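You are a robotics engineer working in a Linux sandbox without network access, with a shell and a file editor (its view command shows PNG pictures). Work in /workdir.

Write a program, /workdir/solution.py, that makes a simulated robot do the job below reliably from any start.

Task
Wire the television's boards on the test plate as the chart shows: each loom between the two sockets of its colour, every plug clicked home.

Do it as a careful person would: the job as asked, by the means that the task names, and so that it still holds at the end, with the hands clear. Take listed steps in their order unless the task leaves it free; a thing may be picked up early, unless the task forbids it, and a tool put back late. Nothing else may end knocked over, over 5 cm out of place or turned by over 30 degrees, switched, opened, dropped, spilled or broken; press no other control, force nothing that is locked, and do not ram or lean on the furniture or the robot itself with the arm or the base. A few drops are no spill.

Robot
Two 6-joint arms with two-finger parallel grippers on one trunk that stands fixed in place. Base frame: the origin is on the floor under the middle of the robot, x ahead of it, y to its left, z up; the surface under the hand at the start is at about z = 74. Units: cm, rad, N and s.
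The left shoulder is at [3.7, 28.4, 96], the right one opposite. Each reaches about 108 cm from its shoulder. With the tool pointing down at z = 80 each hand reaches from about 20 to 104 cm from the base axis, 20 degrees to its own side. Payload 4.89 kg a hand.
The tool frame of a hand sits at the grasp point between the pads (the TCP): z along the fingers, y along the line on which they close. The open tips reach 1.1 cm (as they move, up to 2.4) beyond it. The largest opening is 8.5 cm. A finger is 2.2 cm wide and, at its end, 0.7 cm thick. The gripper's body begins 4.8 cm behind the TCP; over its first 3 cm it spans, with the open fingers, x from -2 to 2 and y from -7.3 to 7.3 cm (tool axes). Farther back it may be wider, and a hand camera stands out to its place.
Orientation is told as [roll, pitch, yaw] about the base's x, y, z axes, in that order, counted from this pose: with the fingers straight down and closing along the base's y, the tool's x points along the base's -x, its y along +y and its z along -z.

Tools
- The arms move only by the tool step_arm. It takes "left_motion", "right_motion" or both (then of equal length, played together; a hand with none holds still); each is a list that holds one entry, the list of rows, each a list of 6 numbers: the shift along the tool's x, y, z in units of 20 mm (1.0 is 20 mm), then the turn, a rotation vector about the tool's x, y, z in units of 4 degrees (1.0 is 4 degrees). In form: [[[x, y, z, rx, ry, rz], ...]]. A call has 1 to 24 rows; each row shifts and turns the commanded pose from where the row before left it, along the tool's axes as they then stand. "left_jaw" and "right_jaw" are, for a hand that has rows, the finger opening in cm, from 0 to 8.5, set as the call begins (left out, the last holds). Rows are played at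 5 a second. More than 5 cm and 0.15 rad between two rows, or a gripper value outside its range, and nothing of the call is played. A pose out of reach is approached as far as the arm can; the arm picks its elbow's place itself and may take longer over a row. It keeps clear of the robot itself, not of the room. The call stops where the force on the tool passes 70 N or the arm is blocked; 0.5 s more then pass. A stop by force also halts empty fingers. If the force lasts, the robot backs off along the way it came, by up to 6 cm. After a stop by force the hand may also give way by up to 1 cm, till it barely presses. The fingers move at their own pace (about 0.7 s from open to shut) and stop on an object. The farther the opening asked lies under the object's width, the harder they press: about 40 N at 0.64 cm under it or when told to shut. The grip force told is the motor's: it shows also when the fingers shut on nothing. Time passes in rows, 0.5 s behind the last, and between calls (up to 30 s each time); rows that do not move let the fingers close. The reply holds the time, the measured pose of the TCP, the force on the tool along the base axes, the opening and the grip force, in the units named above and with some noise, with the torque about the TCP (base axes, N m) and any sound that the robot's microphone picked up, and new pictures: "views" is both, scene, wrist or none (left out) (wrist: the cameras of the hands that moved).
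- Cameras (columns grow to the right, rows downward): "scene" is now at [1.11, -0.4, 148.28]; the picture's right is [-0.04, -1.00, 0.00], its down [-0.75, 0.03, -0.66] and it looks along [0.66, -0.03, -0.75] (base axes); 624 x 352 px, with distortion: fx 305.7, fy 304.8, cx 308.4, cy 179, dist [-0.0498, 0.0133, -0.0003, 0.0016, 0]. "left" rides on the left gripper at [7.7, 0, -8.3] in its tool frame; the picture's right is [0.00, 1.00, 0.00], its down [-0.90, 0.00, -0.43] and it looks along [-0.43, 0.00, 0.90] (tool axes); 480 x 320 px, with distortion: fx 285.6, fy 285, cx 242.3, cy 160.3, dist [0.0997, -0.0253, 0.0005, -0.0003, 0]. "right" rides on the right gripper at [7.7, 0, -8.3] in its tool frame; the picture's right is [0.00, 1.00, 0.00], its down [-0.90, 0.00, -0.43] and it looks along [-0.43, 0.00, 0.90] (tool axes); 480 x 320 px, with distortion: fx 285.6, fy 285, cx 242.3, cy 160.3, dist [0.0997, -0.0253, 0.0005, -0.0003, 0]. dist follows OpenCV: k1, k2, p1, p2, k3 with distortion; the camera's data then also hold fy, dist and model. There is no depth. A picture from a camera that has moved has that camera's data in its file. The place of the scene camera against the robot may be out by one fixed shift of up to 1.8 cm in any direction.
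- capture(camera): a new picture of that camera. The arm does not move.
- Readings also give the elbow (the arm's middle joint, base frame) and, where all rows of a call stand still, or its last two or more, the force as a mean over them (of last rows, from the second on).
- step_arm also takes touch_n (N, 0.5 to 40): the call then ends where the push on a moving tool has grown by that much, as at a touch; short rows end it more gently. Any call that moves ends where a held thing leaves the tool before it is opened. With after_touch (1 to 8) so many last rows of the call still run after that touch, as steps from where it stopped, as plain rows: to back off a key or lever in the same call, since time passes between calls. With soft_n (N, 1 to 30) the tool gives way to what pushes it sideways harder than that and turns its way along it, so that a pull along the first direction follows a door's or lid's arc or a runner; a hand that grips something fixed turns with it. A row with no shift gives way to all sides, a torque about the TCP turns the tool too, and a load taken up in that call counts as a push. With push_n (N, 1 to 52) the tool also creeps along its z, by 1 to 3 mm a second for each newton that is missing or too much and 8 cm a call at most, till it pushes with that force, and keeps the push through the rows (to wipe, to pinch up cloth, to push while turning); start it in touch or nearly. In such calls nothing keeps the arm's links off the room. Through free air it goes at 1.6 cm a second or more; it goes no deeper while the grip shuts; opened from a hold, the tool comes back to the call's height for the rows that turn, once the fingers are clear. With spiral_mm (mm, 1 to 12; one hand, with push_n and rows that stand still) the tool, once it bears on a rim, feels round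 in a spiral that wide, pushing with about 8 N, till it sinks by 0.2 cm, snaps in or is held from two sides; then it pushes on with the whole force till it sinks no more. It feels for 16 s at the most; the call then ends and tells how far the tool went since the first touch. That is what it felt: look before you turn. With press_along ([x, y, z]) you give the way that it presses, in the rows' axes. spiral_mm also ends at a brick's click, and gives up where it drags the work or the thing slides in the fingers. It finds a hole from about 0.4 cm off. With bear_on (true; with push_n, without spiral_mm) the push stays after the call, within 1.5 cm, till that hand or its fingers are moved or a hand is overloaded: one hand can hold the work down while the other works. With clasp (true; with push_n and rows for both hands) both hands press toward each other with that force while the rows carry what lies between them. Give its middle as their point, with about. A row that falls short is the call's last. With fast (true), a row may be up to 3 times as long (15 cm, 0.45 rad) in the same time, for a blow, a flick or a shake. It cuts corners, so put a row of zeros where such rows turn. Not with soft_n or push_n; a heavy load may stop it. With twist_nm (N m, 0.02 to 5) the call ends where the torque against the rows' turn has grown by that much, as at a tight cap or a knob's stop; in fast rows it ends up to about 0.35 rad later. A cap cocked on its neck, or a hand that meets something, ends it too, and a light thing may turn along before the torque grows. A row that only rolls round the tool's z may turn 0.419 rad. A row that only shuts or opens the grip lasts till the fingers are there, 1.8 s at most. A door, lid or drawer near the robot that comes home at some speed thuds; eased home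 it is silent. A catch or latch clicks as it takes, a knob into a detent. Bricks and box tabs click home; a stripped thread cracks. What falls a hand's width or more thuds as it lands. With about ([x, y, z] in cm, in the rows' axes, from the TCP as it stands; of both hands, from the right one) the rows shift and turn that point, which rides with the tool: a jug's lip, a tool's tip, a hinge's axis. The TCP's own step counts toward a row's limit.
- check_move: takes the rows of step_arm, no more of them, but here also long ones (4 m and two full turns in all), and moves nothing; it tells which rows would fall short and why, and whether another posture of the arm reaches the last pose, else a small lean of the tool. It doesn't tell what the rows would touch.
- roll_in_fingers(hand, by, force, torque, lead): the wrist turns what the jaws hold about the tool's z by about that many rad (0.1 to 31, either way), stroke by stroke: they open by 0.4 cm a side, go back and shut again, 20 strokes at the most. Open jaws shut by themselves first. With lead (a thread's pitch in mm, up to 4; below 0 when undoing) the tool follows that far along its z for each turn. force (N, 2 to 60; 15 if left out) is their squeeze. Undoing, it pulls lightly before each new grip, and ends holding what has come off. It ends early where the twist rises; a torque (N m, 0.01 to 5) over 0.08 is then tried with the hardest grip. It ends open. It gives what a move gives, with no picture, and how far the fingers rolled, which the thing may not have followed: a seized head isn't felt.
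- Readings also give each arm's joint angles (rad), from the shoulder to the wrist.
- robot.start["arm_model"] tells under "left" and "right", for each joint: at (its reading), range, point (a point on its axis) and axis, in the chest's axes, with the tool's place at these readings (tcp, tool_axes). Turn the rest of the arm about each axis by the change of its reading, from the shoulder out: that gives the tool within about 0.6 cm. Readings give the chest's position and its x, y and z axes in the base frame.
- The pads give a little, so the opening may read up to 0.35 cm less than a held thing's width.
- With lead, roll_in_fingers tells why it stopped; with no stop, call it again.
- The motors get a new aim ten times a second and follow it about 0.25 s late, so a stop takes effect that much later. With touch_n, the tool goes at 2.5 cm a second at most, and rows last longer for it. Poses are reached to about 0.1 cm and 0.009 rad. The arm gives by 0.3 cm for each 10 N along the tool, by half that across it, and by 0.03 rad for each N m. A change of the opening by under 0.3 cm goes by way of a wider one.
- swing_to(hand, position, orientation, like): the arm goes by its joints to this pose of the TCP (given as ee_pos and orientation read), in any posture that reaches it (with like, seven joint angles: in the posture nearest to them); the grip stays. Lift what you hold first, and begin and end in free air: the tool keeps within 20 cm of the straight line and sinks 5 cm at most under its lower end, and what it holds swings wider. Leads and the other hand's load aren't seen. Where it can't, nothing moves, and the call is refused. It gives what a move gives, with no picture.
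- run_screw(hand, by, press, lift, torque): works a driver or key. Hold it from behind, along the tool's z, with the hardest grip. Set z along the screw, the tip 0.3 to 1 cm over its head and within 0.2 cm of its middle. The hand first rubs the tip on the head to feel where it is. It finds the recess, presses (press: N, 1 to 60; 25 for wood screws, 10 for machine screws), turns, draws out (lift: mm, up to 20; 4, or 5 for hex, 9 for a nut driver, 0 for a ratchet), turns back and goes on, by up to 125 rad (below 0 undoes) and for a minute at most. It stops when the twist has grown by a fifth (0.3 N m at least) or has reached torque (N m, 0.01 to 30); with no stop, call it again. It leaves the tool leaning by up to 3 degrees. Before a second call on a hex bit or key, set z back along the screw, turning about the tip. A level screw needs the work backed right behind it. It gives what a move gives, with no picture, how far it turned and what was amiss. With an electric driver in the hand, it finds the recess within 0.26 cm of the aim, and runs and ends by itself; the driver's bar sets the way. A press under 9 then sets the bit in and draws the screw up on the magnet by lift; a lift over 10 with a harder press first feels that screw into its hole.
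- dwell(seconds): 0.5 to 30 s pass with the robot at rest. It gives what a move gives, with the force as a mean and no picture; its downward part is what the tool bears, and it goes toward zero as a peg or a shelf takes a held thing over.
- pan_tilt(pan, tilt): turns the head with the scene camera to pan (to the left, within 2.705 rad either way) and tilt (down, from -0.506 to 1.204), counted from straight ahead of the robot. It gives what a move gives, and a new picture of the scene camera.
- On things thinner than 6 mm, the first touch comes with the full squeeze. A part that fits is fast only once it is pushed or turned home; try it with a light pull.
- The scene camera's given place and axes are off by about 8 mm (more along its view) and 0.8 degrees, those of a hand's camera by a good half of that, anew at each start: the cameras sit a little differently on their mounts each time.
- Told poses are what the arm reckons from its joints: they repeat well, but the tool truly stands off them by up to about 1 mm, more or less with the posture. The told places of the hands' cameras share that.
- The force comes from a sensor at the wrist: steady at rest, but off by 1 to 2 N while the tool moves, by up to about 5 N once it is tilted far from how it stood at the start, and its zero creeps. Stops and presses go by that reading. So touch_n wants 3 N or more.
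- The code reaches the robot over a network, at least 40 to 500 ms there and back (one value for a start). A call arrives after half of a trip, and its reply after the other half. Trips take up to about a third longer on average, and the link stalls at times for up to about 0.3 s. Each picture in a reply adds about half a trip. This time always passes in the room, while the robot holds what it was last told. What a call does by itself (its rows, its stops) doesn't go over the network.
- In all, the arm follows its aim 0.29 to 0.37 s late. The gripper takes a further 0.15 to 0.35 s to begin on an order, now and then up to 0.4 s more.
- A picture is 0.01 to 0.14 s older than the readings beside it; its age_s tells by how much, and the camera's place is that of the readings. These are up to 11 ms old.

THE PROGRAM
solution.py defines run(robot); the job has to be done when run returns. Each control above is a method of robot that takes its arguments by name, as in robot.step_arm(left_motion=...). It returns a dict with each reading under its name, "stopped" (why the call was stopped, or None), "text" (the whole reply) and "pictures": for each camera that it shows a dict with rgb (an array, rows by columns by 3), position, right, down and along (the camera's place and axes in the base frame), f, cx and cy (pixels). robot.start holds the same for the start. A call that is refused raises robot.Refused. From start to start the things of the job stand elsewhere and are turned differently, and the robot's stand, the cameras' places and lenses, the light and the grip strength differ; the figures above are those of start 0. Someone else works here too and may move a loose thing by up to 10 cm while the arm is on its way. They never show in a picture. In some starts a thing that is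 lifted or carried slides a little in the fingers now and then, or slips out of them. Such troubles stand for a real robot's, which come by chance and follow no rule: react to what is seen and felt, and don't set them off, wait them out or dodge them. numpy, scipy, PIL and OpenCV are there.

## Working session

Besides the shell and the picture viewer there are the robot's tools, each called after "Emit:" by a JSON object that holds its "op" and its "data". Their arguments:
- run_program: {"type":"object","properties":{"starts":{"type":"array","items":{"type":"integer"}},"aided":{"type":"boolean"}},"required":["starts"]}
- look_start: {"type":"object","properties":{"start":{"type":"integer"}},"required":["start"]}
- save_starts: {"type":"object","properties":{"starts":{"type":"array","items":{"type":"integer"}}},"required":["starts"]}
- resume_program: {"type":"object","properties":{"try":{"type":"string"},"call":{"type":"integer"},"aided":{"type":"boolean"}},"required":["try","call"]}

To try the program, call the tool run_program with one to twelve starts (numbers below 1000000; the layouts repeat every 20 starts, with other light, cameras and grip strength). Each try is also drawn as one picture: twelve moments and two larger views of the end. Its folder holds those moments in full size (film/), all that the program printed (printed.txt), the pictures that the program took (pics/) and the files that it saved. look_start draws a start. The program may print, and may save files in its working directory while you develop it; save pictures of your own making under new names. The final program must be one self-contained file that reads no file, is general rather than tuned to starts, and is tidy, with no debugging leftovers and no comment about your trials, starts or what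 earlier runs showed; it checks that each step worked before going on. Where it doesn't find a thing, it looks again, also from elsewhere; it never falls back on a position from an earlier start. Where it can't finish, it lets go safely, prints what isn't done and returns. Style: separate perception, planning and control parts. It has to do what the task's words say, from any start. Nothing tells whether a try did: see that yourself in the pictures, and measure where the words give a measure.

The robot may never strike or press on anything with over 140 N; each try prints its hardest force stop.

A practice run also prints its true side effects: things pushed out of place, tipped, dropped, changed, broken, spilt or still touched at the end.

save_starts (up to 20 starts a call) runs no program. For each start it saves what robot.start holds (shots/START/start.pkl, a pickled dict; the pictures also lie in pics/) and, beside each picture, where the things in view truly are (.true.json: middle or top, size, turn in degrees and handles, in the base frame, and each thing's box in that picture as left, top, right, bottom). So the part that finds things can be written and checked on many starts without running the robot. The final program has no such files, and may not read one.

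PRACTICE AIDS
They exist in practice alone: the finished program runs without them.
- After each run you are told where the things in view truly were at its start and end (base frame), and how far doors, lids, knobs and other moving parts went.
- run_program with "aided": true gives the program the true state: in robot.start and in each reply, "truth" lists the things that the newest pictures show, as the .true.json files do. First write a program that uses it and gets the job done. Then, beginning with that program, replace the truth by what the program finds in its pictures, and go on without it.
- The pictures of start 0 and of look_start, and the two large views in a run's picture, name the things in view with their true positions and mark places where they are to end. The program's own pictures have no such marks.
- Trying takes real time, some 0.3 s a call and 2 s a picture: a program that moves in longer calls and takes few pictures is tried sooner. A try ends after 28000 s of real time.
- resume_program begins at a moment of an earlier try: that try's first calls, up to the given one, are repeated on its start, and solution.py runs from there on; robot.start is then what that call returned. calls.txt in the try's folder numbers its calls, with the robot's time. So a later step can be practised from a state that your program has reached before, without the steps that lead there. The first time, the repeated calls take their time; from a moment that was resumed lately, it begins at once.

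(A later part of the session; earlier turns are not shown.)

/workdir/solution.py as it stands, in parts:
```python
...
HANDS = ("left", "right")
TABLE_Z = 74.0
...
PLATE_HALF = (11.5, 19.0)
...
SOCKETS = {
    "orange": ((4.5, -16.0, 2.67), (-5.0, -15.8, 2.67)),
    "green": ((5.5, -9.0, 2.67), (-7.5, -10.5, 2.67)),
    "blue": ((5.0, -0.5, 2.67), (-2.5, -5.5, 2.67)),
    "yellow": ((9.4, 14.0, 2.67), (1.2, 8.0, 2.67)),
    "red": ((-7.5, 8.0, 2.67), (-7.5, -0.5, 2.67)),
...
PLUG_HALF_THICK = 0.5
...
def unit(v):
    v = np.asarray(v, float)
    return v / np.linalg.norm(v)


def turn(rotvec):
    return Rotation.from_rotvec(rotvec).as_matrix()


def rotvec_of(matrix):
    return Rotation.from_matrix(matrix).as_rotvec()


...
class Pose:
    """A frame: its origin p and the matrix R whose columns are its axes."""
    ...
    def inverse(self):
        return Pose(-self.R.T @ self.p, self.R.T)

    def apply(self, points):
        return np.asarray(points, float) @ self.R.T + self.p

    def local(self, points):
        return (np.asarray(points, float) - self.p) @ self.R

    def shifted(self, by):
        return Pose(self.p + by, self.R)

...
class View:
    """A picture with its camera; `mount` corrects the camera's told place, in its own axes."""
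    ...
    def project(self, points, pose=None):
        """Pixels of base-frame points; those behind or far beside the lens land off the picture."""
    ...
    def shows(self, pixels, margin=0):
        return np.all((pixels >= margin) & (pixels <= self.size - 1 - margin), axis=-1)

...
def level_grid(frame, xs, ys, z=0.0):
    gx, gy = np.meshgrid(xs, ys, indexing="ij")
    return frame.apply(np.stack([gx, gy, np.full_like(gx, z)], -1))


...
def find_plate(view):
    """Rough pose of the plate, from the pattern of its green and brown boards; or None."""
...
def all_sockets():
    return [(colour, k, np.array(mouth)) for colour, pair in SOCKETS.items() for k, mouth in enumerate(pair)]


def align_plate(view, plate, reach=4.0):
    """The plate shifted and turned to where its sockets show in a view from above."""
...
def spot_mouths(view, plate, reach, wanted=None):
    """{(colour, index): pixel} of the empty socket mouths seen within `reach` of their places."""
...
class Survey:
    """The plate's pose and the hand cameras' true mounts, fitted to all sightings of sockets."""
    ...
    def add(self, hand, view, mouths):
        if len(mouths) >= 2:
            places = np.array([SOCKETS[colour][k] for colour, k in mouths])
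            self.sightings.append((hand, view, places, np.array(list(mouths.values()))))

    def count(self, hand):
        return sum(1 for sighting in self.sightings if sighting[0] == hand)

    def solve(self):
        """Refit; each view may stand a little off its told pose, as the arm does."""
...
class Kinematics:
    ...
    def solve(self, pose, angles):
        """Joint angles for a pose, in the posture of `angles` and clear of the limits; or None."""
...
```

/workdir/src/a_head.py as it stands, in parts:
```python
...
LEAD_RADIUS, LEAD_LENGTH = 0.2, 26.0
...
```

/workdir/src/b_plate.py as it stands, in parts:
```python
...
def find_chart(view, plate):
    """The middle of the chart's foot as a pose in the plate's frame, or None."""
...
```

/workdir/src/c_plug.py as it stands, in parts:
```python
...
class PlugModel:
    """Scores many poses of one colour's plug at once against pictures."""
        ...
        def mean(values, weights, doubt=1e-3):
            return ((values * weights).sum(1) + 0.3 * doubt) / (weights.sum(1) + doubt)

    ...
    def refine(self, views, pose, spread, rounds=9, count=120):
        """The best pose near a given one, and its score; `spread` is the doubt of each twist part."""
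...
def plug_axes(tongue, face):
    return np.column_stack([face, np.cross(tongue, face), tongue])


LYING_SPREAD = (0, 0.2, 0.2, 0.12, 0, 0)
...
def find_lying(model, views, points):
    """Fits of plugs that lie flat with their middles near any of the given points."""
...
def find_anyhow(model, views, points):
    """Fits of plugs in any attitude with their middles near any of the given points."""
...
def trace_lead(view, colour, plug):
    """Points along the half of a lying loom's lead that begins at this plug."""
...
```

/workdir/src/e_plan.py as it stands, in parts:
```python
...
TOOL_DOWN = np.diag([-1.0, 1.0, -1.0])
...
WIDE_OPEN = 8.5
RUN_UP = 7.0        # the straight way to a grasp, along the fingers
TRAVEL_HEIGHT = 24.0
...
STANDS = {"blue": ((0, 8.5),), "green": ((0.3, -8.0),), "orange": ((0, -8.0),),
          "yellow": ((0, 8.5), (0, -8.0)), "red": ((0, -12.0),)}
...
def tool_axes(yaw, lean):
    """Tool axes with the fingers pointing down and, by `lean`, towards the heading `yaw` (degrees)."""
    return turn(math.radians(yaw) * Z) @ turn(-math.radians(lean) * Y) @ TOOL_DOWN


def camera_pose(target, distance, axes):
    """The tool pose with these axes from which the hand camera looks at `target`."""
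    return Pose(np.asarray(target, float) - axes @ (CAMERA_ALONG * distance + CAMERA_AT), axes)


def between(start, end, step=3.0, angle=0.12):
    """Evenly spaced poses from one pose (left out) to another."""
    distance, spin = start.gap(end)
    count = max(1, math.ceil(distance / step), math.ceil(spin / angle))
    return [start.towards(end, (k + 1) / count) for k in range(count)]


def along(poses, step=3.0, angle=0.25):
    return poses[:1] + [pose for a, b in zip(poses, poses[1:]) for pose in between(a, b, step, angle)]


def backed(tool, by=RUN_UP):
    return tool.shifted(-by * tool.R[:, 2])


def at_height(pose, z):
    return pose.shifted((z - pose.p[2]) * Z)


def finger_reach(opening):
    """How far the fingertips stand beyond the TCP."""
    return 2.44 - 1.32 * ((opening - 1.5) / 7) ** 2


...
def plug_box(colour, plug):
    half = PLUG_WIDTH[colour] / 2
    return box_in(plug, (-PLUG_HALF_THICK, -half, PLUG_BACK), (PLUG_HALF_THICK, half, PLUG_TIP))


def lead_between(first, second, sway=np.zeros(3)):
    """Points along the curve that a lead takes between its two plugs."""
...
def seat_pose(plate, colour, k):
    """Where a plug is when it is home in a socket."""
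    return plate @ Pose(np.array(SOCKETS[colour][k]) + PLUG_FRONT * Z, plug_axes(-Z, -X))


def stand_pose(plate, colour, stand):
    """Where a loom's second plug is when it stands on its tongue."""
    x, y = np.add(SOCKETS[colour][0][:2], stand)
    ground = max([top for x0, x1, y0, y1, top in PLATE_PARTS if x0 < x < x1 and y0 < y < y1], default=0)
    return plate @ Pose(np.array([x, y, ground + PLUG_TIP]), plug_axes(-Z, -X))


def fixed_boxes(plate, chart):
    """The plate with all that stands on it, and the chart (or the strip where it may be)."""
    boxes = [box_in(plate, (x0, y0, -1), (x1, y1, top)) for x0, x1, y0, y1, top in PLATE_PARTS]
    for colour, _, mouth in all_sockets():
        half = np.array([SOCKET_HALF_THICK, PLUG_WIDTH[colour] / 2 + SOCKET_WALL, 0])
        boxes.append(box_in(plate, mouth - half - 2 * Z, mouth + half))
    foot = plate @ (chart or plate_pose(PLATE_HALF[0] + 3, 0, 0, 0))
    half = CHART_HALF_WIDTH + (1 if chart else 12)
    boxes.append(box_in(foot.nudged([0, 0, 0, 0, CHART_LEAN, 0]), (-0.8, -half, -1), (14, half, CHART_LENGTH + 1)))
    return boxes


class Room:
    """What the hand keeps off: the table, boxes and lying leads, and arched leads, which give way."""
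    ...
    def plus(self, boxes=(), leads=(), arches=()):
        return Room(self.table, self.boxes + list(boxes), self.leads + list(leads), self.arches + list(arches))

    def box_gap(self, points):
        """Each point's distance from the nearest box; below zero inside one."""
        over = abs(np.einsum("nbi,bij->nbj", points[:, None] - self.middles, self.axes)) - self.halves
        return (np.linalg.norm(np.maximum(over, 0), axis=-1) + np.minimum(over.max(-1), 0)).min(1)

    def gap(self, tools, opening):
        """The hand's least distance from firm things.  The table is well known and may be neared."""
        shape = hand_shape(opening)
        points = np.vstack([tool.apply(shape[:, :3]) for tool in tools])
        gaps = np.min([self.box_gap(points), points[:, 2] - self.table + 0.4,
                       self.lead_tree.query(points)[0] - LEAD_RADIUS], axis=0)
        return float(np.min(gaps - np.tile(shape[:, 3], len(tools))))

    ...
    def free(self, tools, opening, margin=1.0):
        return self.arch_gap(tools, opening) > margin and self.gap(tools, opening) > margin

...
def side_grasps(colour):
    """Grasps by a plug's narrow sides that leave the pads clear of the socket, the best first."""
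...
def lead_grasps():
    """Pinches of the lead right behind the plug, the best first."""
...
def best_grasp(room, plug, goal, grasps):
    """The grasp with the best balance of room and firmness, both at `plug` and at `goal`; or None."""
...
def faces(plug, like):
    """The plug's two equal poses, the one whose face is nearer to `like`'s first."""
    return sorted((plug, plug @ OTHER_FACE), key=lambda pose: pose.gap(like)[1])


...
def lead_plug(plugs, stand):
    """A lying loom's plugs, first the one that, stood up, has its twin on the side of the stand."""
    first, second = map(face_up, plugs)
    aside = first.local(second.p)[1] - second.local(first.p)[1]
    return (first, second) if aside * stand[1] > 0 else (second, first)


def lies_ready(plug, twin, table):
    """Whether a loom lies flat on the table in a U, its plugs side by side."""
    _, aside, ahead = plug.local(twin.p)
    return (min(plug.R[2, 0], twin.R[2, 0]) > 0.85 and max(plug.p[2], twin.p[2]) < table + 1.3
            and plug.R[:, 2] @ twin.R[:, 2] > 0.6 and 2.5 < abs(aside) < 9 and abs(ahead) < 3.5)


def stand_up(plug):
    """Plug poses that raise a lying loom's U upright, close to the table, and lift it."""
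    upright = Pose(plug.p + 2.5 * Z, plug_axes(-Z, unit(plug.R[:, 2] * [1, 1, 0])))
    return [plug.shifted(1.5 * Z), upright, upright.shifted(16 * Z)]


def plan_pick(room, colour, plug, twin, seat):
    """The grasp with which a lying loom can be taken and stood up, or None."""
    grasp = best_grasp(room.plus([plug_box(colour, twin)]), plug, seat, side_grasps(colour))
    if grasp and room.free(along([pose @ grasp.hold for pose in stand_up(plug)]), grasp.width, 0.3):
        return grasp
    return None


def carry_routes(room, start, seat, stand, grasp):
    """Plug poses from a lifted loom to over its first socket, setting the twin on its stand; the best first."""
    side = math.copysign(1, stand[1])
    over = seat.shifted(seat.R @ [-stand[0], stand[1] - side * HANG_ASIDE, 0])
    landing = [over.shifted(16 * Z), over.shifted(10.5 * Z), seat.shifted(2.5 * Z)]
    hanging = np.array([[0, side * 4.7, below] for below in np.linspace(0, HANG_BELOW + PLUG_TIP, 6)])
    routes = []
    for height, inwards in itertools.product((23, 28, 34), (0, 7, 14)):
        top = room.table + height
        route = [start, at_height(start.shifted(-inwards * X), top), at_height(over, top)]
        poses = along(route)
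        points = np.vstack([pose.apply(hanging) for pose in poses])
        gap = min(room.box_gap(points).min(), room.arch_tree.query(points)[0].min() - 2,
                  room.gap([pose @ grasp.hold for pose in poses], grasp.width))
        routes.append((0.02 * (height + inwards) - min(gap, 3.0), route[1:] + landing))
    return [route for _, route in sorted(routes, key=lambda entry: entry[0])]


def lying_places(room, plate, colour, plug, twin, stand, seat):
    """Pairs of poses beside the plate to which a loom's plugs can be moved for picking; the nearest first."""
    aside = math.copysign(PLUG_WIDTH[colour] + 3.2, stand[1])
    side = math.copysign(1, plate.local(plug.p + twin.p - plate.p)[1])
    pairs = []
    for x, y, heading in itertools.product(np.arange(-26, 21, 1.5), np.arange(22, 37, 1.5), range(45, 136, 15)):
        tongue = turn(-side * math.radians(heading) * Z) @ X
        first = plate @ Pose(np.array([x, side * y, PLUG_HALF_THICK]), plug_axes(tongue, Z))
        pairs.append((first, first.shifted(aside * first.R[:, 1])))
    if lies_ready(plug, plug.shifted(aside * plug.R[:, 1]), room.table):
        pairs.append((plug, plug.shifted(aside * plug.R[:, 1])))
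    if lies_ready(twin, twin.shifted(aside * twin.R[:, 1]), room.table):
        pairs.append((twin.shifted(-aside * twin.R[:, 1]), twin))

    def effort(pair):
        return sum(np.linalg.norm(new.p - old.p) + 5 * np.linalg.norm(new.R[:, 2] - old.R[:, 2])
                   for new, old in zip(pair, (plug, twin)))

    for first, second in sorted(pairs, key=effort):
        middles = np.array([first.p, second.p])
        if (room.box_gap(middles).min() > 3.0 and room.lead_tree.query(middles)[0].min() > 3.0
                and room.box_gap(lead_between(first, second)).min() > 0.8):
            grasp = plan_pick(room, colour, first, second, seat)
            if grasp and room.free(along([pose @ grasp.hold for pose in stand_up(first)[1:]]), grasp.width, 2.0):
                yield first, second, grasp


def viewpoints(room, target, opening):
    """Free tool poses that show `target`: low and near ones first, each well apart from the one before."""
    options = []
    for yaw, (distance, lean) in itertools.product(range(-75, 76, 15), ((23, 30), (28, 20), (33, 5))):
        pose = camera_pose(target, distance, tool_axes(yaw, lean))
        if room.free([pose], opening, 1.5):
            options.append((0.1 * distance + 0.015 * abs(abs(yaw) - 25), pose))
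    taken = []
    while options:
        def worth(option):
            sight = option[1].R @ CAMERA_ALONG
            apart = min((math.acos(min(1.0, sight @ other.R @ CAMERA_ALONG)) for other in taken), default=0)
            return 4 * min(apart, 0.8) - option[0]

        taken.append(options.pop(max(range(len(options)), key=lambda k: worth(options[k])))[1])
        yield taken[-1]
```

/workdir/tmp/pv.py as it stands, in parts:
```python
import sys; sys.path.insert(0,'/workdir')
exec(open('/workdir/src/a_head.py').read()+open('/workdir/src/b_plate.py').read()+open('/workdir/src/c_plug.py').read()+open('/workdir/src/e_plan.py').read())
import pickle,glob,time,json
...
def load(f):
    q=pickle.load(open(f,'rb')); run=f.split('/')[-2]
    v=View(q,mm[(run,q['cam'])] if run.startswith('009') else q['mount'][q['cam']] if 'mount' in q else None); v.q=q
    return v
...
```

View /workdir/tmp/m.png

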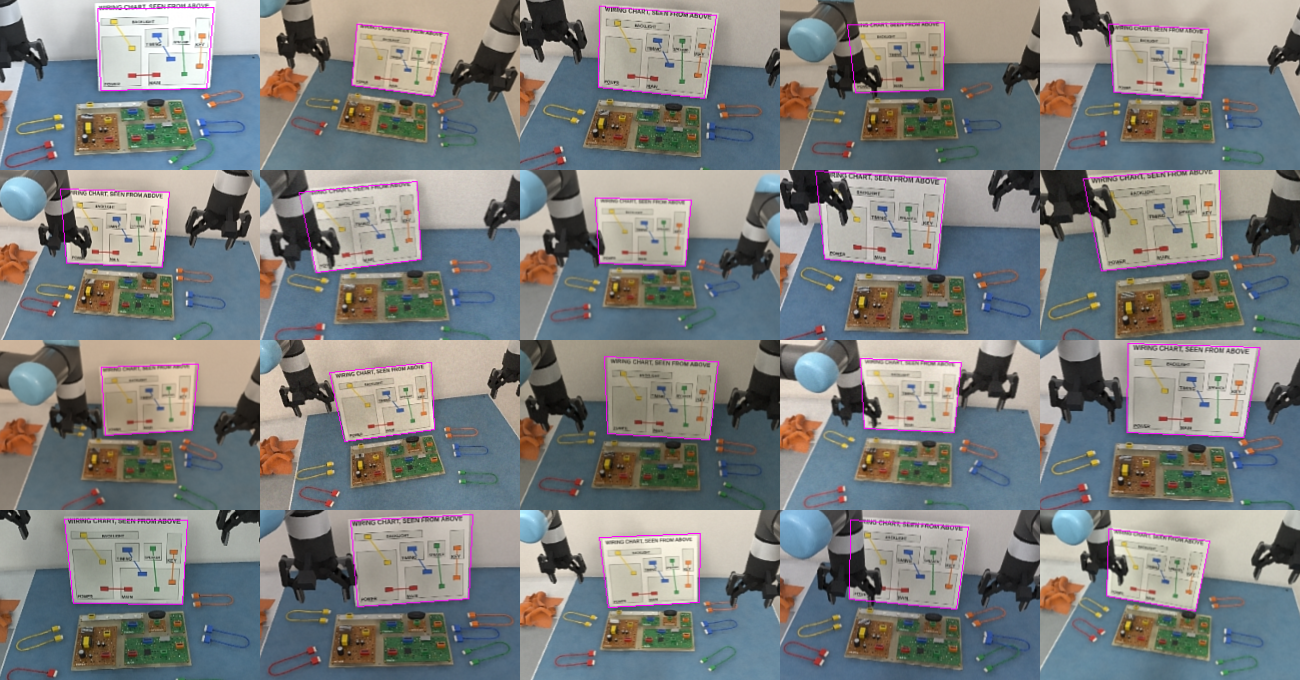

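```bash
cd /workdir && python - <<'EOF'
s=open('src/e_plan.py').read()
old=s[s.index("def stand_up(plug):"):s.index("def carry_routes(")]
new='''def stand_up(plug, twin, swing):
    """Plug poses that raise a lying loom's U upright, close to the table, and lift it.

    The U also swings about the twin, by `swing` degrees, so that the wrist comes towards the robot.
    """
    heading = unit(plug.R[:, 2] * [1, 1, 0])
    spin = turn(math.copysign(math.radians(swing), heading[1]) * Z)
    upright = Pose(twin.p + spin @ (plug.p - twin.p) + 2.5 * Z, spin @ plug_axes(-Z, heading))
    return [plug.shifted(1.5 * Z), upright, upright.shifted(16 * Z)]


def pick_plans(room, colour, plug, twin, seat, margin=0.5):
    """Ways to take a lying loom and stand it up, as (grasp, plug poses), the plainest first."""
    grasp = best_grasp(room.plus([plug_box(colour, twin)]), plug, seat, side_grasps(colour))
    for swing in (0, 15, 30, 45, 60) if grasp else ():
        rise = stand_up(plug, twin, swing)
        tools = along([pose @ grasp.hold for pose in rise])
        if room.free(tools, grasp.width, 0.3) and room.free(tools[4:], grasp.width, margin):
            yield grasp, rise


'''
s=s.replace(old,new)
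old=s[s.index("            grasp = plan_pick(room, colour, first"):s.index("def viewpoints(")]
new='''            plan = next(pick_plans(room, colour, first, second, seat, 1.5), None)
            if plan:
                yield (first, second), plan


'''
s=s.replace(old,new)
s=s.replace("CHART_LENGTH + 1)))","CHART_LENGTH + 2)))")
open('src/e_plan.py','w').write(s)
EOF
cat > src/f_arm.py <<'EOF'


# =============================================================================================
# CONTROL
# =============================================================================================

class Trouble(Exception):
    """A step did not work."""


def rows_from(start, poses):
    """The rows of step_arm that lead from `start` through the poses."""
    steps = (a.inverse() @ b for a, b in zip([start] + poses, poses))
    return [[float(v) for v in (*step.p / 2, *np.degrees(rotvec_of(step.R)) / 4)] for step in steps]


class Arm:
    """One arm.  It keeps its commanded pose and, to be able to go back, the trail of earlier ones."""

    def __init__(self, robot, hand, readings):
        self.robot, self.hand, self.readings = robot, hand, readings
        self.side = 1 if hand == "left" else -1
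        self.aim, self.jaw, self.trail = self.pose, WIDE_OPEN, []
        self.heard = ""

    @property
    def pose(self):
        spin = Rotation.from_euler("xyz", self.readings[self.hand + "_orientation"]).as_matrix()
        return Pose(np.array(self.readings[self.hand + "_ee_pos"], float), spin @ TOOL_DOWN)

    @property
    def force(self):
        return np.array(self.readings[self.hand + "_wrist_force"], float)

    @property
    def opening(self):
        return self.readings[self.hand + "_grip_width"]

    def reaches(self, poses):
        """Whether the arm can go through these poses, in straight lines from where it is."""
        try:
            reply = self.robot.check_move(**{self.hand + "_motion": [rows_from(self.aim, list(poses))]})
        except self.robot.Refused:
            return False
        return "short" not in reply["text"]

    def play(self, poses, jaw=None, rest=0, **feel):
        """Play poses, one a row, then `rest` still rows.  Returns why it stopped early, or None."""
        poses = list(poses)
        poses += [poses[-1] if poses else self.aim] * rest
        self.heard = ""
        for first in range(0, len(poses), 24):
            part = poses[first:first + 24]
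            order = {self.hand + "_motion": [rows_from(self.aim, part)], **feel}
            if jaw is not None:
                order[self.hand + "_jaw"] = self.jaw = float(jaw)
            try:
                reply = self.robot.step_arm(**order)
            except self.robot.Refused as refusal:
                raise Trouble(f"the {self.hand} arm refused a move: {refusal}")
            self.readings.update(reply)
            self.heard += "".join(line for line in reply["text"].splitlines() if "heard" in line)
            stopped = reply["stopped"] or ("out of reach" if "out of reach" in reply["text"] else None)
            self.aim = self.pose if stopped or "push_n" in feel else part[-1]
            if stopped:
                return stopped
        return None

    def go(self, waypoints, step=3.0, angle=0.12, **options):
        """Straight from waypoint to waypoint; anything that stops the arm is Trouble."""
        poses = [self.aim]
        for waypoint in waypoints:
            poses += between(poses[-1], waypoint, step, angle)
        stopped = self.play(poses[1:], **options)
        if stopped:
            self.trail += poses[:1 + min(range(len(poses)), key=lambda k: sum(poses[k].gap(self.aim)))]
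            raise Trouble(f"the {self.hand} arm was stopped: {stopped}")
        self.trail += poses[:-1]

    def retrace(self):
        """Back along the trail."""
        trail, self.trail = self.trail[::-1], []
        self.go(trail, step=2.0)
        self.trail = []

    def set_jaw(self, jaw):
        self.play([], jaw=jaw, rest=6)

    def press_down(self, spiral_mm):
        """Feel for the hole under the held thing and press it in.  Returns whether it clicked."""
        self.play([], rest=5, push_n=22, spiral_mm=spiral_mm, press_along=[float(v) for v in self.aim.R.T @ -Z])
        return "snap" in self.heard or "click" in self.heard

    def picture(self):
        return self.robot.capture(camera=self.hand)["pictures"][self.hand]
EOF
cat > src/g_job.py <<'EOF'


# =============================================================================================
# THE JOB
# =============================================================================================

# Views of the sockets for the left hand, mirrored for the right: target, distance, yaw, lean.
SURVEY_VIEWS = (((0, 4, 2.5), 30, 0, 0), ((-4, 6, 2.5), 18, 0, 30), ((2, 6, 2.5), 19, -35, 0), ((0, 7, 2.5), 20, 90, -55))
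SURE_FIT, FAIR_FIT = 0.58, 0.5
HELD_SPREAD = (0.005, 0.08, 0.3, 0.08, 0.002, 0.01)
NEAR_SPREAD = (0.12, 0.12, 0.12, 0.1, 0.1, 0.15)


class Job:
    def __init__(self, robot):
        self.robot = robot
        readings = dict(robot.start)
        self.arms = {hand: Arm(robot, hand, readings) for hand in HANDS}
        self.models = {colour: PlugModel(colour) for colour in SOCKETS}
        self.survey, self.chart = None, None
        self.home = set()   # the sockets that have clicked
        self.lying = {}     # colour: (the plugs, the lead) of looms seen lying on the table
        self.worker = {}    # colour: the arm that wires it
        self.stand = {}     # colour: where its second plug was set down

    @property
    def plate(self):
        return self.survey.plate

    # ----- looking --------------------------------------------------------------------------

    def room(self, without=None):
        """All that is known to be in the way, but for the loose parts of the loom in hand."""
        boxes = fixed_boxes(self.plate, self.chart)
        boxes += [plug_box(colour, seat_pose(self.plate, colour, k)) for colour, k in self.home]
        leads, arches = [], []
        for colour, (plugs, lead) in self.lying.items():
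            if colour != without:
                boxes += [plug_box(colour, plug) for plug in plugs]
                leads.append(lead)
        for colour, stand in self.stand.items():
            first, second = (seat_pose(self.plate, colour, k) for k in (0, 1))
            if (colour, 1) in self.home:
                arches.append(lead_between(first, second, math.copysign(6, stand[1]) * self.plate.R[:, 1]))
            elif (colour, 0) in self.home:
                arches.append(lead_between(first, stand_pose(self.plate, colour, stand)))
        return Room(self.plate.p[2], boxes, leads, arches)

    def park(self, arm):
        spot = Pose(np.array([50, 56 * arm.side, TABLE_Z + 34]), TOOL_DOWN)
        if arm.aim.gap(spot)[0] > 1:
            arm.go([at_height(arm.aim, max(arm.aim.p[2], TABLE_Z + TRAVEL_HEIGHT + 4)), spot], jaw=WIDE_OPEN)

    def travel(self, arm, goal, jaw):
        """Take an empty hand to a pose, with the other arm out of its way."""
        self.park(self.arms[HANDS[arm.side > 0]])
        arm.go(self.room().route(arm.aim, goal, max(jaw, arm.jaw)), jaw=jaw, rest=2)

    def view(self, arm):
        return View(arm.picture(), self.survey.mount[arm.hand])

    def view_from(self, arm, pose, jaw=WIDE_OPEN):
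        self.travel(arm, pose, jaw)
        return self.view(arm)

    def find_bench(self):
        """Find the plate and the chart, then fix the plate and the hand cameras by the sockets."""
        for arm in self.arms.values():
            self.park(arm)
        pan, tilt = self.robot.start["head pan, tilt"]
        for to_left, down in ((0, 0), (0, -0.15), (0.4, 0), (-0.4, 0), (0, 0.2)):
            scene = View(self.robot.pan_tilt(pan=pan + to_left, tilt=tilt + down)["pictures"]["scene"])
            plate = find_plate(scene)
            if plate:
                self.survey, self.chart = Survey(plate), find_chart(scene, plate)
            if self.chart:
                break
        if not self.survey:
            raise Trouble("the test plate is nowhere to be seen")
        for arm in self.arms.values():
            for k, (target, distance, yaw, lean) in enumerate(SURVEY_VIEWS):
                target = self.plate.apply(np.multiply(target, [1, arm.side, 1]))
                view = self.view_from(arm, camera_pose(target, distance, tool_axes(yaw * arm.side, lean)))
                plate = align_plate(view, self.plate, 7) if k == 0 else self.plate
                if not self.survey.sightings:
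                    self.survey.plate = plate
                self.survey.add(arm.hand, view, spot_mouths(view, plate, 0.9))
                self.survey.solve()
            if self.survey.count(arm.hand) < 2:
                raise Trouble(f"the {arm.hand} hand's camera does not make out the sockets")

    def look_over(self, arm, x=-4, y=28):
        """Note the looms that lie on the table on this arm's side of the plate."""
        target = self.plate.apply([x, y * arm.side, 0])
        view = self.view_from(arm, camera_pose(target, 40, tool_axes(90 * arm.side, -25.5)))
        points = level_grid(Pose(target, self.plate.R), np.arange(-32, 32, 0.3), np.arange(-24, 24, 0.3), PLUG_HALF_THICK)
        points = points[view.shows(view.project(points), 8)]
        points = points[np.any(abs(self.plate.local(points)[:, :2]) > PLATE_HALF, axis=1)]
        for colour, model in self.models.items():
            if (colour, 0) not in self.home:
                loom = find_loom(model, view, points)
                if loom:
                    self.lying[colour], self.worker[colour] = loom, arm

    def hunt(self, arm, colour, centre, reach, wanted):
        """Loose plugs near `centre` in any attitude, with the views that show them."""
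        model, views, fits = self.models[colour], [], []
        steps = np.arange(-reach, reach, 0.3)
        ground = Pose(np.append(centre[:2], self.plate.p[2]), np.eye(3))
        points = np.vstack([level_grid(ground, steps, steps, z).reshape(-1, 3) for z in np.arange(0.5, 6.5, 0.3)])
        taken = [seat_pose(self.plate, colour, k).p - lower * Z for k in (0, 1) for lower in (0.7, 1.3)]
        taken += [seat_pose(self.plate, *socket).p for socket in self.home]
        points = points[cKDTree(taken).query(points)[0] > 0.9]
        for pose in itertools.islice(viewpoints(self.room(), centre, 3.5), 5):
            if not arm.reaches(self.room().route(arm.aim, pose, 3.5)):
                continue
            views = views[-1:] + [self.view_from(arm, pose, 3.5)]
            if len(views) == 2:
                fits = [plug for plug, score in find_anyhow(model, views, points)
                        if score > SURE_FIT and min(np.linalg.norm(plug.p - taken, axis=1)) > 0.7]
                if len(fits) >= wanted:
                    break
        return fits[:wanted], views

    # ----- handling -------------------------------------------------------------------------

    def close_on(self, arm, plug, grasp):
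        """From the start of the run-up, take a plug."""
        tool = plug @ grasp.hold
        arm.go([backed(tool, 1.5)], step=1.5, jaw=grasp.jaw, rest=2)
        arm.play(between(arm.aim, tool, 0.3), touch_n=6)
        if arm.pose.gap(tool)[0] > 0.45:
            raise Trouble("the fingers met something short of the plug")
        arm.set_jaw(0)
        arm.trail = []
        if not -0.45 < arm.opening - grasp.width < 0.3:
            raise Trouble(f"the fingers shut to {arm.opening:.1f} cm on a width of {grasp.width:.1f} cm")

    def let_go(self, arm, jaw):
        arm.set_jaw(jaw)
        arm.go([backed(arm.aim, RUN_UP + 2)], step=2)

    def plug_in(self, arm, colour, k, grasp):
        """Click the held plug, which hangs over its socket, home."""
        seat, held = seat_pose(self.plate, colour, k), grasp.hold.inverse()
        for spiral_mm, ahead in ((4, 0), (6, 0), (6, 0.3), (6, -0.3)):
            arm.go([seat.shifted(2.5 * Z) @ held.inverse()], step=1, rest=2)
            if arm.opening < grasp.width - 0.6:
                raise Trouble("the plug has slipped out of the fingers")
            seen, score = self.models[colour].refine([self.view(arm)], arm.pose @ held, HELD_SPREAD)
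            if score > FAIR_FIT:
                held = arm.pose.inverse() @ seen
            arm.go([seat.shifted(0.9 * Z + ahead * X) @ held.inverse()], step=1, rest=2)
            if arm.press_down(spiral_mm):
                self.home.add((colour, k))
                self.let_go(arm, grasp.jaw)
                return
        raise Trouble("the plug does not click home")

    def shift_plug(self, arm, colour, plug, goal, room):
        """Move a plug by its lead, to where it can be taken better."""
        for start in faces(plug, goal):
            grasp = best_grasp(room.plus([plug_box(colour, plug)]), start, goal, lead_grasps())
            if not grasp:
                continue
            top = max(start.p[2], goal.p[2]) + 1.0
            while room.box_gap(np.array([at_height(pose, top).p for pose in along([start, goal], 1.0)])).min() < 0.9:
                top += 1.0
            tool, *path = (pose @ grasp.hold for pose in (start, at_height(start, top), at_height(goal, top), goal))
            if arm.reaches(room.route(arm.aim, backed(tool), grasp.jaw) + [tool] + path):
                self.travel(arm, backed(tool), grasp.jaw)
                self.close_on(arm, start, grasp)
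                arm.go(path[:2], step=1.0, angle=0.08)
                arm.play(between(arm.aim, path[2], 0.3), touch_n=6)
                self.let_go(arm, grasp.jaw + 0.4)
                return True
        return False

    def lay_ready(self, arm, colour, plugs, stand):
        """Move a loom that cannot be taken as it lies."""
        room, refused = self.room(colour), []
        for goals, (grasp, rise) in lying_places(room, self.plate, colour, *plugs, stand, seat_pose(self.plate, colour, 0)):
            if any(distance < 3 and angle < 0.2 for distance, angle in (goals[0].gap(other) for other in refused)):
                continue
            beyond = goals[0].shifted(1.5 * unit((goals[0].p - [0, 28 * arm.side, 0]) * [1, 1, 0]))
            tools = [pose @ grasp.hold for pose in [beyond, goals[0]] + rise]
            if arm.reaches(room.route(arm.aim, backed(tools[0]), grasp.jaw) + tools):
                break
            refused.append(goals[0])
        else:
            raise Trouble("there is no free place to take the loom from")
        plugs = list(plugs)
        order = sorted((0, 1), key=lambda k: -np.linalg.norm(goals[k].p - plugs[1 - k].p))
        for k in order:
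            distance, angle = plugs[k].gap(goals[k])
            if distance > 0.6 or angle > 0.2:
                if self.shift_plug(arm, colour, plugs[k], goals[k], room.plus([plug_box(colour, plugs[1 - k])])):
                    plugs[k] = goals[k]

    def choose_stand(self, colour):
        room, seat = self.room(colour), seat_pose(self.plate, colour, 1)
        for stand in STANDS[colour]:
            if best_grasp(room, stand_pose(self.plate, colour, stand), seat, side_grasps(colour)):
                return stand
        return STANDS[colour][0]

    def plan_first(self, arm, colour, plug, twin, stand):
        """(grasp, tool poses to stand the loom up, tool poses to carry it), all in reach; or None."""
        room, seat = self.room(colour), seat_pose(self.plate, colour, 0)
        if not lies_ready(plug, twin, room.table):
            return None
        for grasp, rise in pick_plans(room, colour, plug, twin, seat):
            tool = plug @ grasp.hold
            way_in = room.route(arm.aim, backed(tool), grasp.jaw) + [tool]
            if not arm.reaches(way_in):
                return None
            routes = carry_routes(room, rise[-1], seat, stand, grasp)
            rise = [pose @ grasp.hold for pose in rise]
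            for route in routes[:4] if arm.reaches(way_in + rise) else ():
                route = [pose @ grasp.hold for pose in route]
                if arm.reaches(way_in + rise + route):
                    return grasp, rise, route
        return None

    def find_loose_loom(self, colour):
        """The two plugs of a loom that is not plugged in, and the arm for it."""
        self.lying.pop(colour, None)
        first = self.worker.get(colour) or self.arms[HANDS[SOCKETS[colour][0][1] < 0]]
        for arm in (first, self.arms[HANDS[first.side > 0]]):
            self.look_over(arm)
            if colour in self.lying:
                return arm, self.lying[colour][0]
        raise Trouble("the loom is nowhere to be seen")

    def first_plug(self, colour):
        arm, plugs = self.find_loose_loom(colour)
        stand = self.choose_stand(colour)
        plug, twin = lead_plug(plugs, stand)
        plan = self.plan_first(arm, colour, plug, twin, stand)
        if plan:
            view = self.view_from(arm, backed(plug @ plan[0].hold), 6.0)
            (plug, score), (twin, _) = (self.models[colour].refine([view], pose, LYING_SPREAD) for pose in (plug, twin))
            if score < FAIR_FIT:
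                raise Trouble("the loom is no longer where it was")
            plan = self.plan_first(arm, colour, plug, twin, stand)
        if not plan:
            self.lay_ready(arm, colour, (plug, twin), stand)
            return
        grasp, rise, route = plan
        self.close_on(arm, plug, grasp)
        arm.go(rise[:2], step=1.0, angle=0.08)
        arm.go(rise[2:] + route[:3], step=2.0, angle=0.08, rest=5)
        arm.go(route[3:], step=1.0)
        self.lying.pop(colour)
        self.stand[colour] = stand
        self.plug_in(arm, colour, 0, grasp)

    def second_plug(self, colour):
        arm, model, seat = self.worker[colour], self.models[colour], seat_pose(self.plate, colour, 1)
        fits, views = self.hunt(arm, colour, stand_pose(self.plate, colour, self.stand[colour]).p, 8, 1)
        if not fits:
            raise Trouble("the second plug is nowhere to be seen")
        room = self.room()
        plug = faces(fits[0], seat)[0]
        grasp = best_grasp(room, plug, seat, side_grasps(colour))
        if grasp:
            views.append(self.view_from(arm, backed(plug @ grasp.hold), 4.0))
            plug, score = model.refine(views, plug, NEAR_SPREAD)
            if score < FAIR_FIT:
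                raise Trouble("the second plug is no longer where it was")
            grasp = best_grasp(room, plug, seat, side_grasps(colour))
        if not grasp:
            raise Trouble("the second plug cannot be taken")
        self.close_on(arm, plug, grasp)
        top = max(seat.p[2] + 3.5, plug.p[2] + 2)
        arm.go([at_height(plug, top) @ grasp.hold, at_height(seat, top) @ grasp.hold], step=1.2, angle=0.08)
        self.plug_in(arm, colour, 1, grasp)

    def recover(self):
        """After a failed step: put back what is held and draw the hand away."""
        for arm in self.arms.values():
            if arm.jaw == 0 and arm.opening > 0.2:
                arm.retrace()
            if arm.aim.p[2] < TABLE_Z + 10:
                self.let_go(arm, max(arm.opening + 1.0, 2.0) if arm.jaw == 0 else arm.jaw)

    def wire(self, colour):
        for _ in range(8):
            if (colour, 1) in self.home:
                return
            try:
                (self.second_plug if (colour, 0) in self.home else self.first_plug)(colour)
            except Trouble as trouble:
                print(f"{colour}: {trouble}")
                self.recover()

    def do(self):
        self.find_bench()
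        for colour in SOCKETS:
            self.wire(colour)
        for arm in self.arms.values():
            self.park(arm)


def run(robot):
    job = Job(robot)
    job.do()
    print("not done:", [(colour, k) for colour, k, _ in all_sockets() if (colour, k) not in job.home])
EOF
cat >> src/c_plug.py <<'EOF'


def find_loom(model, view, points):
    """The two plugs and the lead of a loom that lies flat, its plugs near the given points; or None."""
    fits = [(plug, score, trace_lead(view, model.colour, plug))
            for plug, score in find_lying(model, [view], points)[:4] if score > 0.45]
    best = (0.95, None)
    for (first, score_1, half_1), (second, score_2, half_2) in itertools.combinations(fits, 2):
        apart = np.linalg.norm(half_1[-3:, None] - half_2[-3:], axis=-1).min()
        merit = score_1 + score_2 - 0.04 * min(apart, 6)
        if merit > best[0] and np.linalg.norm(first.p - second.p) < LEAD_LENGTH + 4:
            best = (merit, ((first, second), np.vstack([half_1, half_2])))
    return best[1]
EOF
cat > dev.py <<'EOF'


# ---------------------------------------------------------------- development wrapper
import pickle, time as _time, traceback
np.set_printoptions(precision=2,suppress=True,linewidth=200)
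LOG=open('log.txt','w')
def log(*a): print(*a,file=LOG,flush=True)
class Spy:
    def __init__(s,robot):
        s.robot=robot; s.start=robot.start; s.Refused=robot.Refused; s.truth=robot.start.get('truth'); s.n=0; s.tag=''; s.job=None
    def __getattr__(s,name):
        f=getattr(s.robot,name)
        def g(**kw):
            r=f(**kw); s.n+=1
            if r.get('truth'): s.truth=r['truth']
            if name=='step_arm':
                ex=[l for l in r['text'].split('\n') if not l.startswith(('left_','right_','chest','head pan','time','left joints','right joints'))]
                if ex or r['stopped']: log('      [%d]'%s.n,[e[:220] for e in ex])
            if name=='check_move' and 'short' in r['text']: log('      [%d] check:'%s.n,r['text'][:160].replace('\n',' '))
            for c,p in (r.get('pictures') or {}).items():
                q=dict(p); q['tag']=s.tag; q['cam']=c; q['truth']=r.get('truth'); j=s.job
                if j and j.survey: q.update(plate=(j.plate.p,j.plate.R),mount=dict(j.survey.mount),chart=j.chart and (j.chart.p,j.chart.R),home=set(j.home),stand=dict(j.stand),tool=c in j.arms and (j.arms[c].pose.p,j.arms[c].pose.R))
                pickle.dump(q,open('p%03d_%s.pkl'%(s.n,s.tag),'wb'))
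            return r
        return g
    def things(s,pre):
        t=s.truth or []
        t=t['things'] if isinstance(t,dict) else t
        return [x for x in t if x['name'].startswith(pre)]
SPY=None
def show(v):
    if isinstance(v,Pose):
        P=SPY.job.plate if SPY.job.survey else Pose(np.zeros(3),np.eye(3))
        return 'P(%s a%s n%s)'%(P.local(v.p),P.R.T@v.R[:,2],P.R.T@v.R[:,0])
    if isinstance(v,Grasp): return 'G(slant%.0f at%s play%.2f c%.2f)'%(np.degrees(np.arcsin(np.clip(v.hold.R[2,2],-1,1))),v.hold.apply([0,0,finger_reach(v.width)]),v.play,v.cost)
    if isinstance(v,Arm): return v.hand
    if isinstance(v,(list,tuple)): return '['+' '.join(show(x) for x in v[:4])+']'
    if isinstance(v,float): return '%.2f'%v
    if isinstance(v,(str,int,bool,type(None))): return str(v)
    if isinstance(v,np.ndarray) and v.size<7: return str(v)
    return '.'
def tell(c):
    P=SPY.job.plate
    return [(P.local(x['centre']),x['yaw'],x['tilt']) for x in SPY.things(c+' plug')]
def wrap(cls,name,tag=True,ret=True,args=True):
    f=getattr(cls,name)
    def g(self,*a,**k):
        old=SPY.tag; c=[x for x in a if isinstance(x,str)]
        if tag: SPY.tag=(c[0][0]+'_' if c else '')+name
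        if args: log('[%d] %s'%(SPY.n,name),*[show(x) for x in a])
        try: r=f(self,*a,**k)
        except Trouble as t: log('   TROUBLE in',name,t); raise
        finally: SPY.tag=old
        if ret and r is not None: log('   %s ->'%name,show(r))
        if name=='hunt' and SPY.truth: log('   truth',tell(c[0]))
        if name=='close_on': log('   opening %.2f off'%a[0].opening,a[0].pose.p-(a[1]@a[2].hold).p)
        if name=='find_bench': log('   plate',self.plate.p,np.degrees(rotvec_of(self.plate.R)[2]).round(2),'chart',self.chart and self.chart.p,'rms %.2f'%np.sqrt(np.mean(self.survey.residual**2)),[len(x[2]) for x in self.survey.sightings])
        return r
    setattr(cls,name,g)
for _n in 'find_bench look_over hunt close_on plug_in shift_plug lay_ready first_plug second_plug recover inspect free_plug is_fast'.split():
    if hasattr(Job,_n): wrap(Job,_n)
wrap(Job,'plan_first',ret=False)
_pd=Arm.press_down
def _press(self,*a):
    p=self.pose.p; r=_pd(self,*a); log('   press',a,r,'went',self.pose.p-p,'force',self.force,'opening %.2f'%self.opening); return r
Arm.press_down=_press
_rf=PlugModel.refine
def _refine(self,views,pose,spread,*a,**k):
    r=_rf(self,views,pose,spread,*a,**k)
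    if traceback.extract_stack()[-2].name!='search':
        d=pose.inverse()@r[0]; log('   refine %.2f by'%r[1],d.p,np.degrees(rotvec_of(d.R)).round(0),show(r[0]),[t for t in tell(self.colour) if np.linalg.norm(t[0]-SPY.job.plate.local(r[0].p))<2][:1])
    return r
PlugModel.refine=_refine
_init=Job.__init__
def _jinit(self,robot): _init(self,robot); SPY.job=self
Job.__init__=_jinit
_run=run
def run(robot):
    global SPY
    SPY=Spy(robot); t=_time.time()
    try: _run(SPY)
    finally: log('real time %.0f s'%(_time.time()-t))
EOF
cat > build.sh <<'EOF'
#!/bin/sh
# ./build.sh [extra files]: concatenates the sources
cd /workdir && cat src/*.py "$@" > solution.py && python -m pyflakes solution.py 2>/dev/null; python -c "import ast;ast.parse(open('/workdir/solution.py').read())"
EOF
chmod +x build.sh; ./build.sh dev.py; python -c "
import pickle; st=pickle.load(open('shots/0/start.pkl','rb')); print([k for k in st], st['head pan, tilt'])"; grep -h -i "check_move" -A1 runs/01[45]*/calls.txt | head -5 | cut -c1-300
```

```text
['stopped', 'text', 'time', 'left_ee_pos', 'left_orientation', 'left_wrist_force', 'left_torque', 'left_grip_width', 'left_gripper_force', 'left_joint angles', 'left_elbow', 'right_ee_pos', 'right_orientation', 'right_wrist_force', 'right_torque', 'right_grip_width', 'right_gripper_force', 'right_joint angles', 'right_elbow', 'chest position', 'chest axes', 'head pan, tilt', 'pictures', 'arm_model'] [-0.04, 0.846]
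3 7.7 s check_move
4 8.1 s check_move
5 8.5 s check_move
6 8.8 s check_move
7 9.2 s check_move
```

Emit:
{"op": "run_program", "data": {"starts": [0], "aided": true}}

```text
start 0: the program ran to its end; ended at 635 s after 341 calls; force stops 0; side effects: none; picture: runs/016_start0/film.png
truly, at the start (base frame, cm): red loom middle [61.7, 23.3, 74.3]; red plug middle [61.9, 14.7, 74.5], turned -59.0 degrees; red plug middle [66.3, 16.0, 74.5], turned -121.0 degrees; yellow loom middle [75.0, 21.7, 74.3]; yellow plug middle [74.2, 13.1, 74.5], turned 69.0 degrees; yellow plug middle [78.7, 13.9, 74.5], turned 116.0 degrees; blue loom middle [70.9, -42.6, 74.3]; blue plug middle [68.6, -34.3, 74.5], turned 84.0 degrees; blue plug middle [73.2, -34.3, 74.5], turned 102.0 degrees; green loom middle [60.2, -30.0, 75.0]; green plug middle [53.9, -24.5, 74.5], turned 149.0 degrees; green plug middle [57.7, -21.9, 74.5], turned 164.0 degrees; orange loom middle [86.3, -47.6, 74.3]; orange plug middle [82.0, -40.2, 74.5], turned 26.0 degrees; orange plug middle [86.4, -39.0, 74.5], turned -101.0 degrees; screen cloth middle [85.9, 42.8, 75.3], its own corners [[74.1, 32.4, 74.1], [95.2, 32.4, 74.1], [96.9, 52.1, 74.4], [75.1, 52.6, 74.2]], 43% lying open
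truly, at the end (base frame, cm): red loom middle [66.4, -7.7, 85.4]; red plug middle [66.0, -3.0, 77.3], turned -179.0 degrees; red plug middle [66.0, -11.5, 77.3], turned 179.0 degrees; yellow loom middle [78.2, 1.8, 84.6]; yellow plug middle [74.7, -2.9, 77.3], turned -179.0 degrees; yellow plug middle [82.9, 3.0, 77.2], turned -179.0 degrees; blue loom middle [76.6, -7.3, 82.0]; blue plug middle [78.4, -11.6, 77.4], turned -180.0 degrees; blue plug middle [74.5, -13.3, 76.2], turned 179.0 degrees; green loom middle [74.8, -25.0, 82.5]; green plug middle [79.0, -30.7, 75.1], turned 139.0 degrees; green plug middle [79.0, -20.1, 77.3], turned 179.0 degrees; orange loom middle [73.4, -28.5, 84.9]; orange plug middle [68.5, -26.8, 77.3], turned -180.0 degrees; orange plug middle [78.0, -27.0, 77.2], turned 179.0 degrees
blue: the second plug cannot be taken
blue: the second plug cannot be taken
blue: the second plug cannot be taken
green: the second plug is nowhere to be seen
green: the second plug is nowhere to be seen
green: the second plug cannot be taken
green: the second plug is nowhere to be seen
green: the second plug is nowhere to be seen
green: the second plug is nowhere to be seen
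green: the second plug is nowhere to be seen
red: the fingers shut to 0.3 cm on a width of 2.4 cm
not done: [('green', 1)]
```

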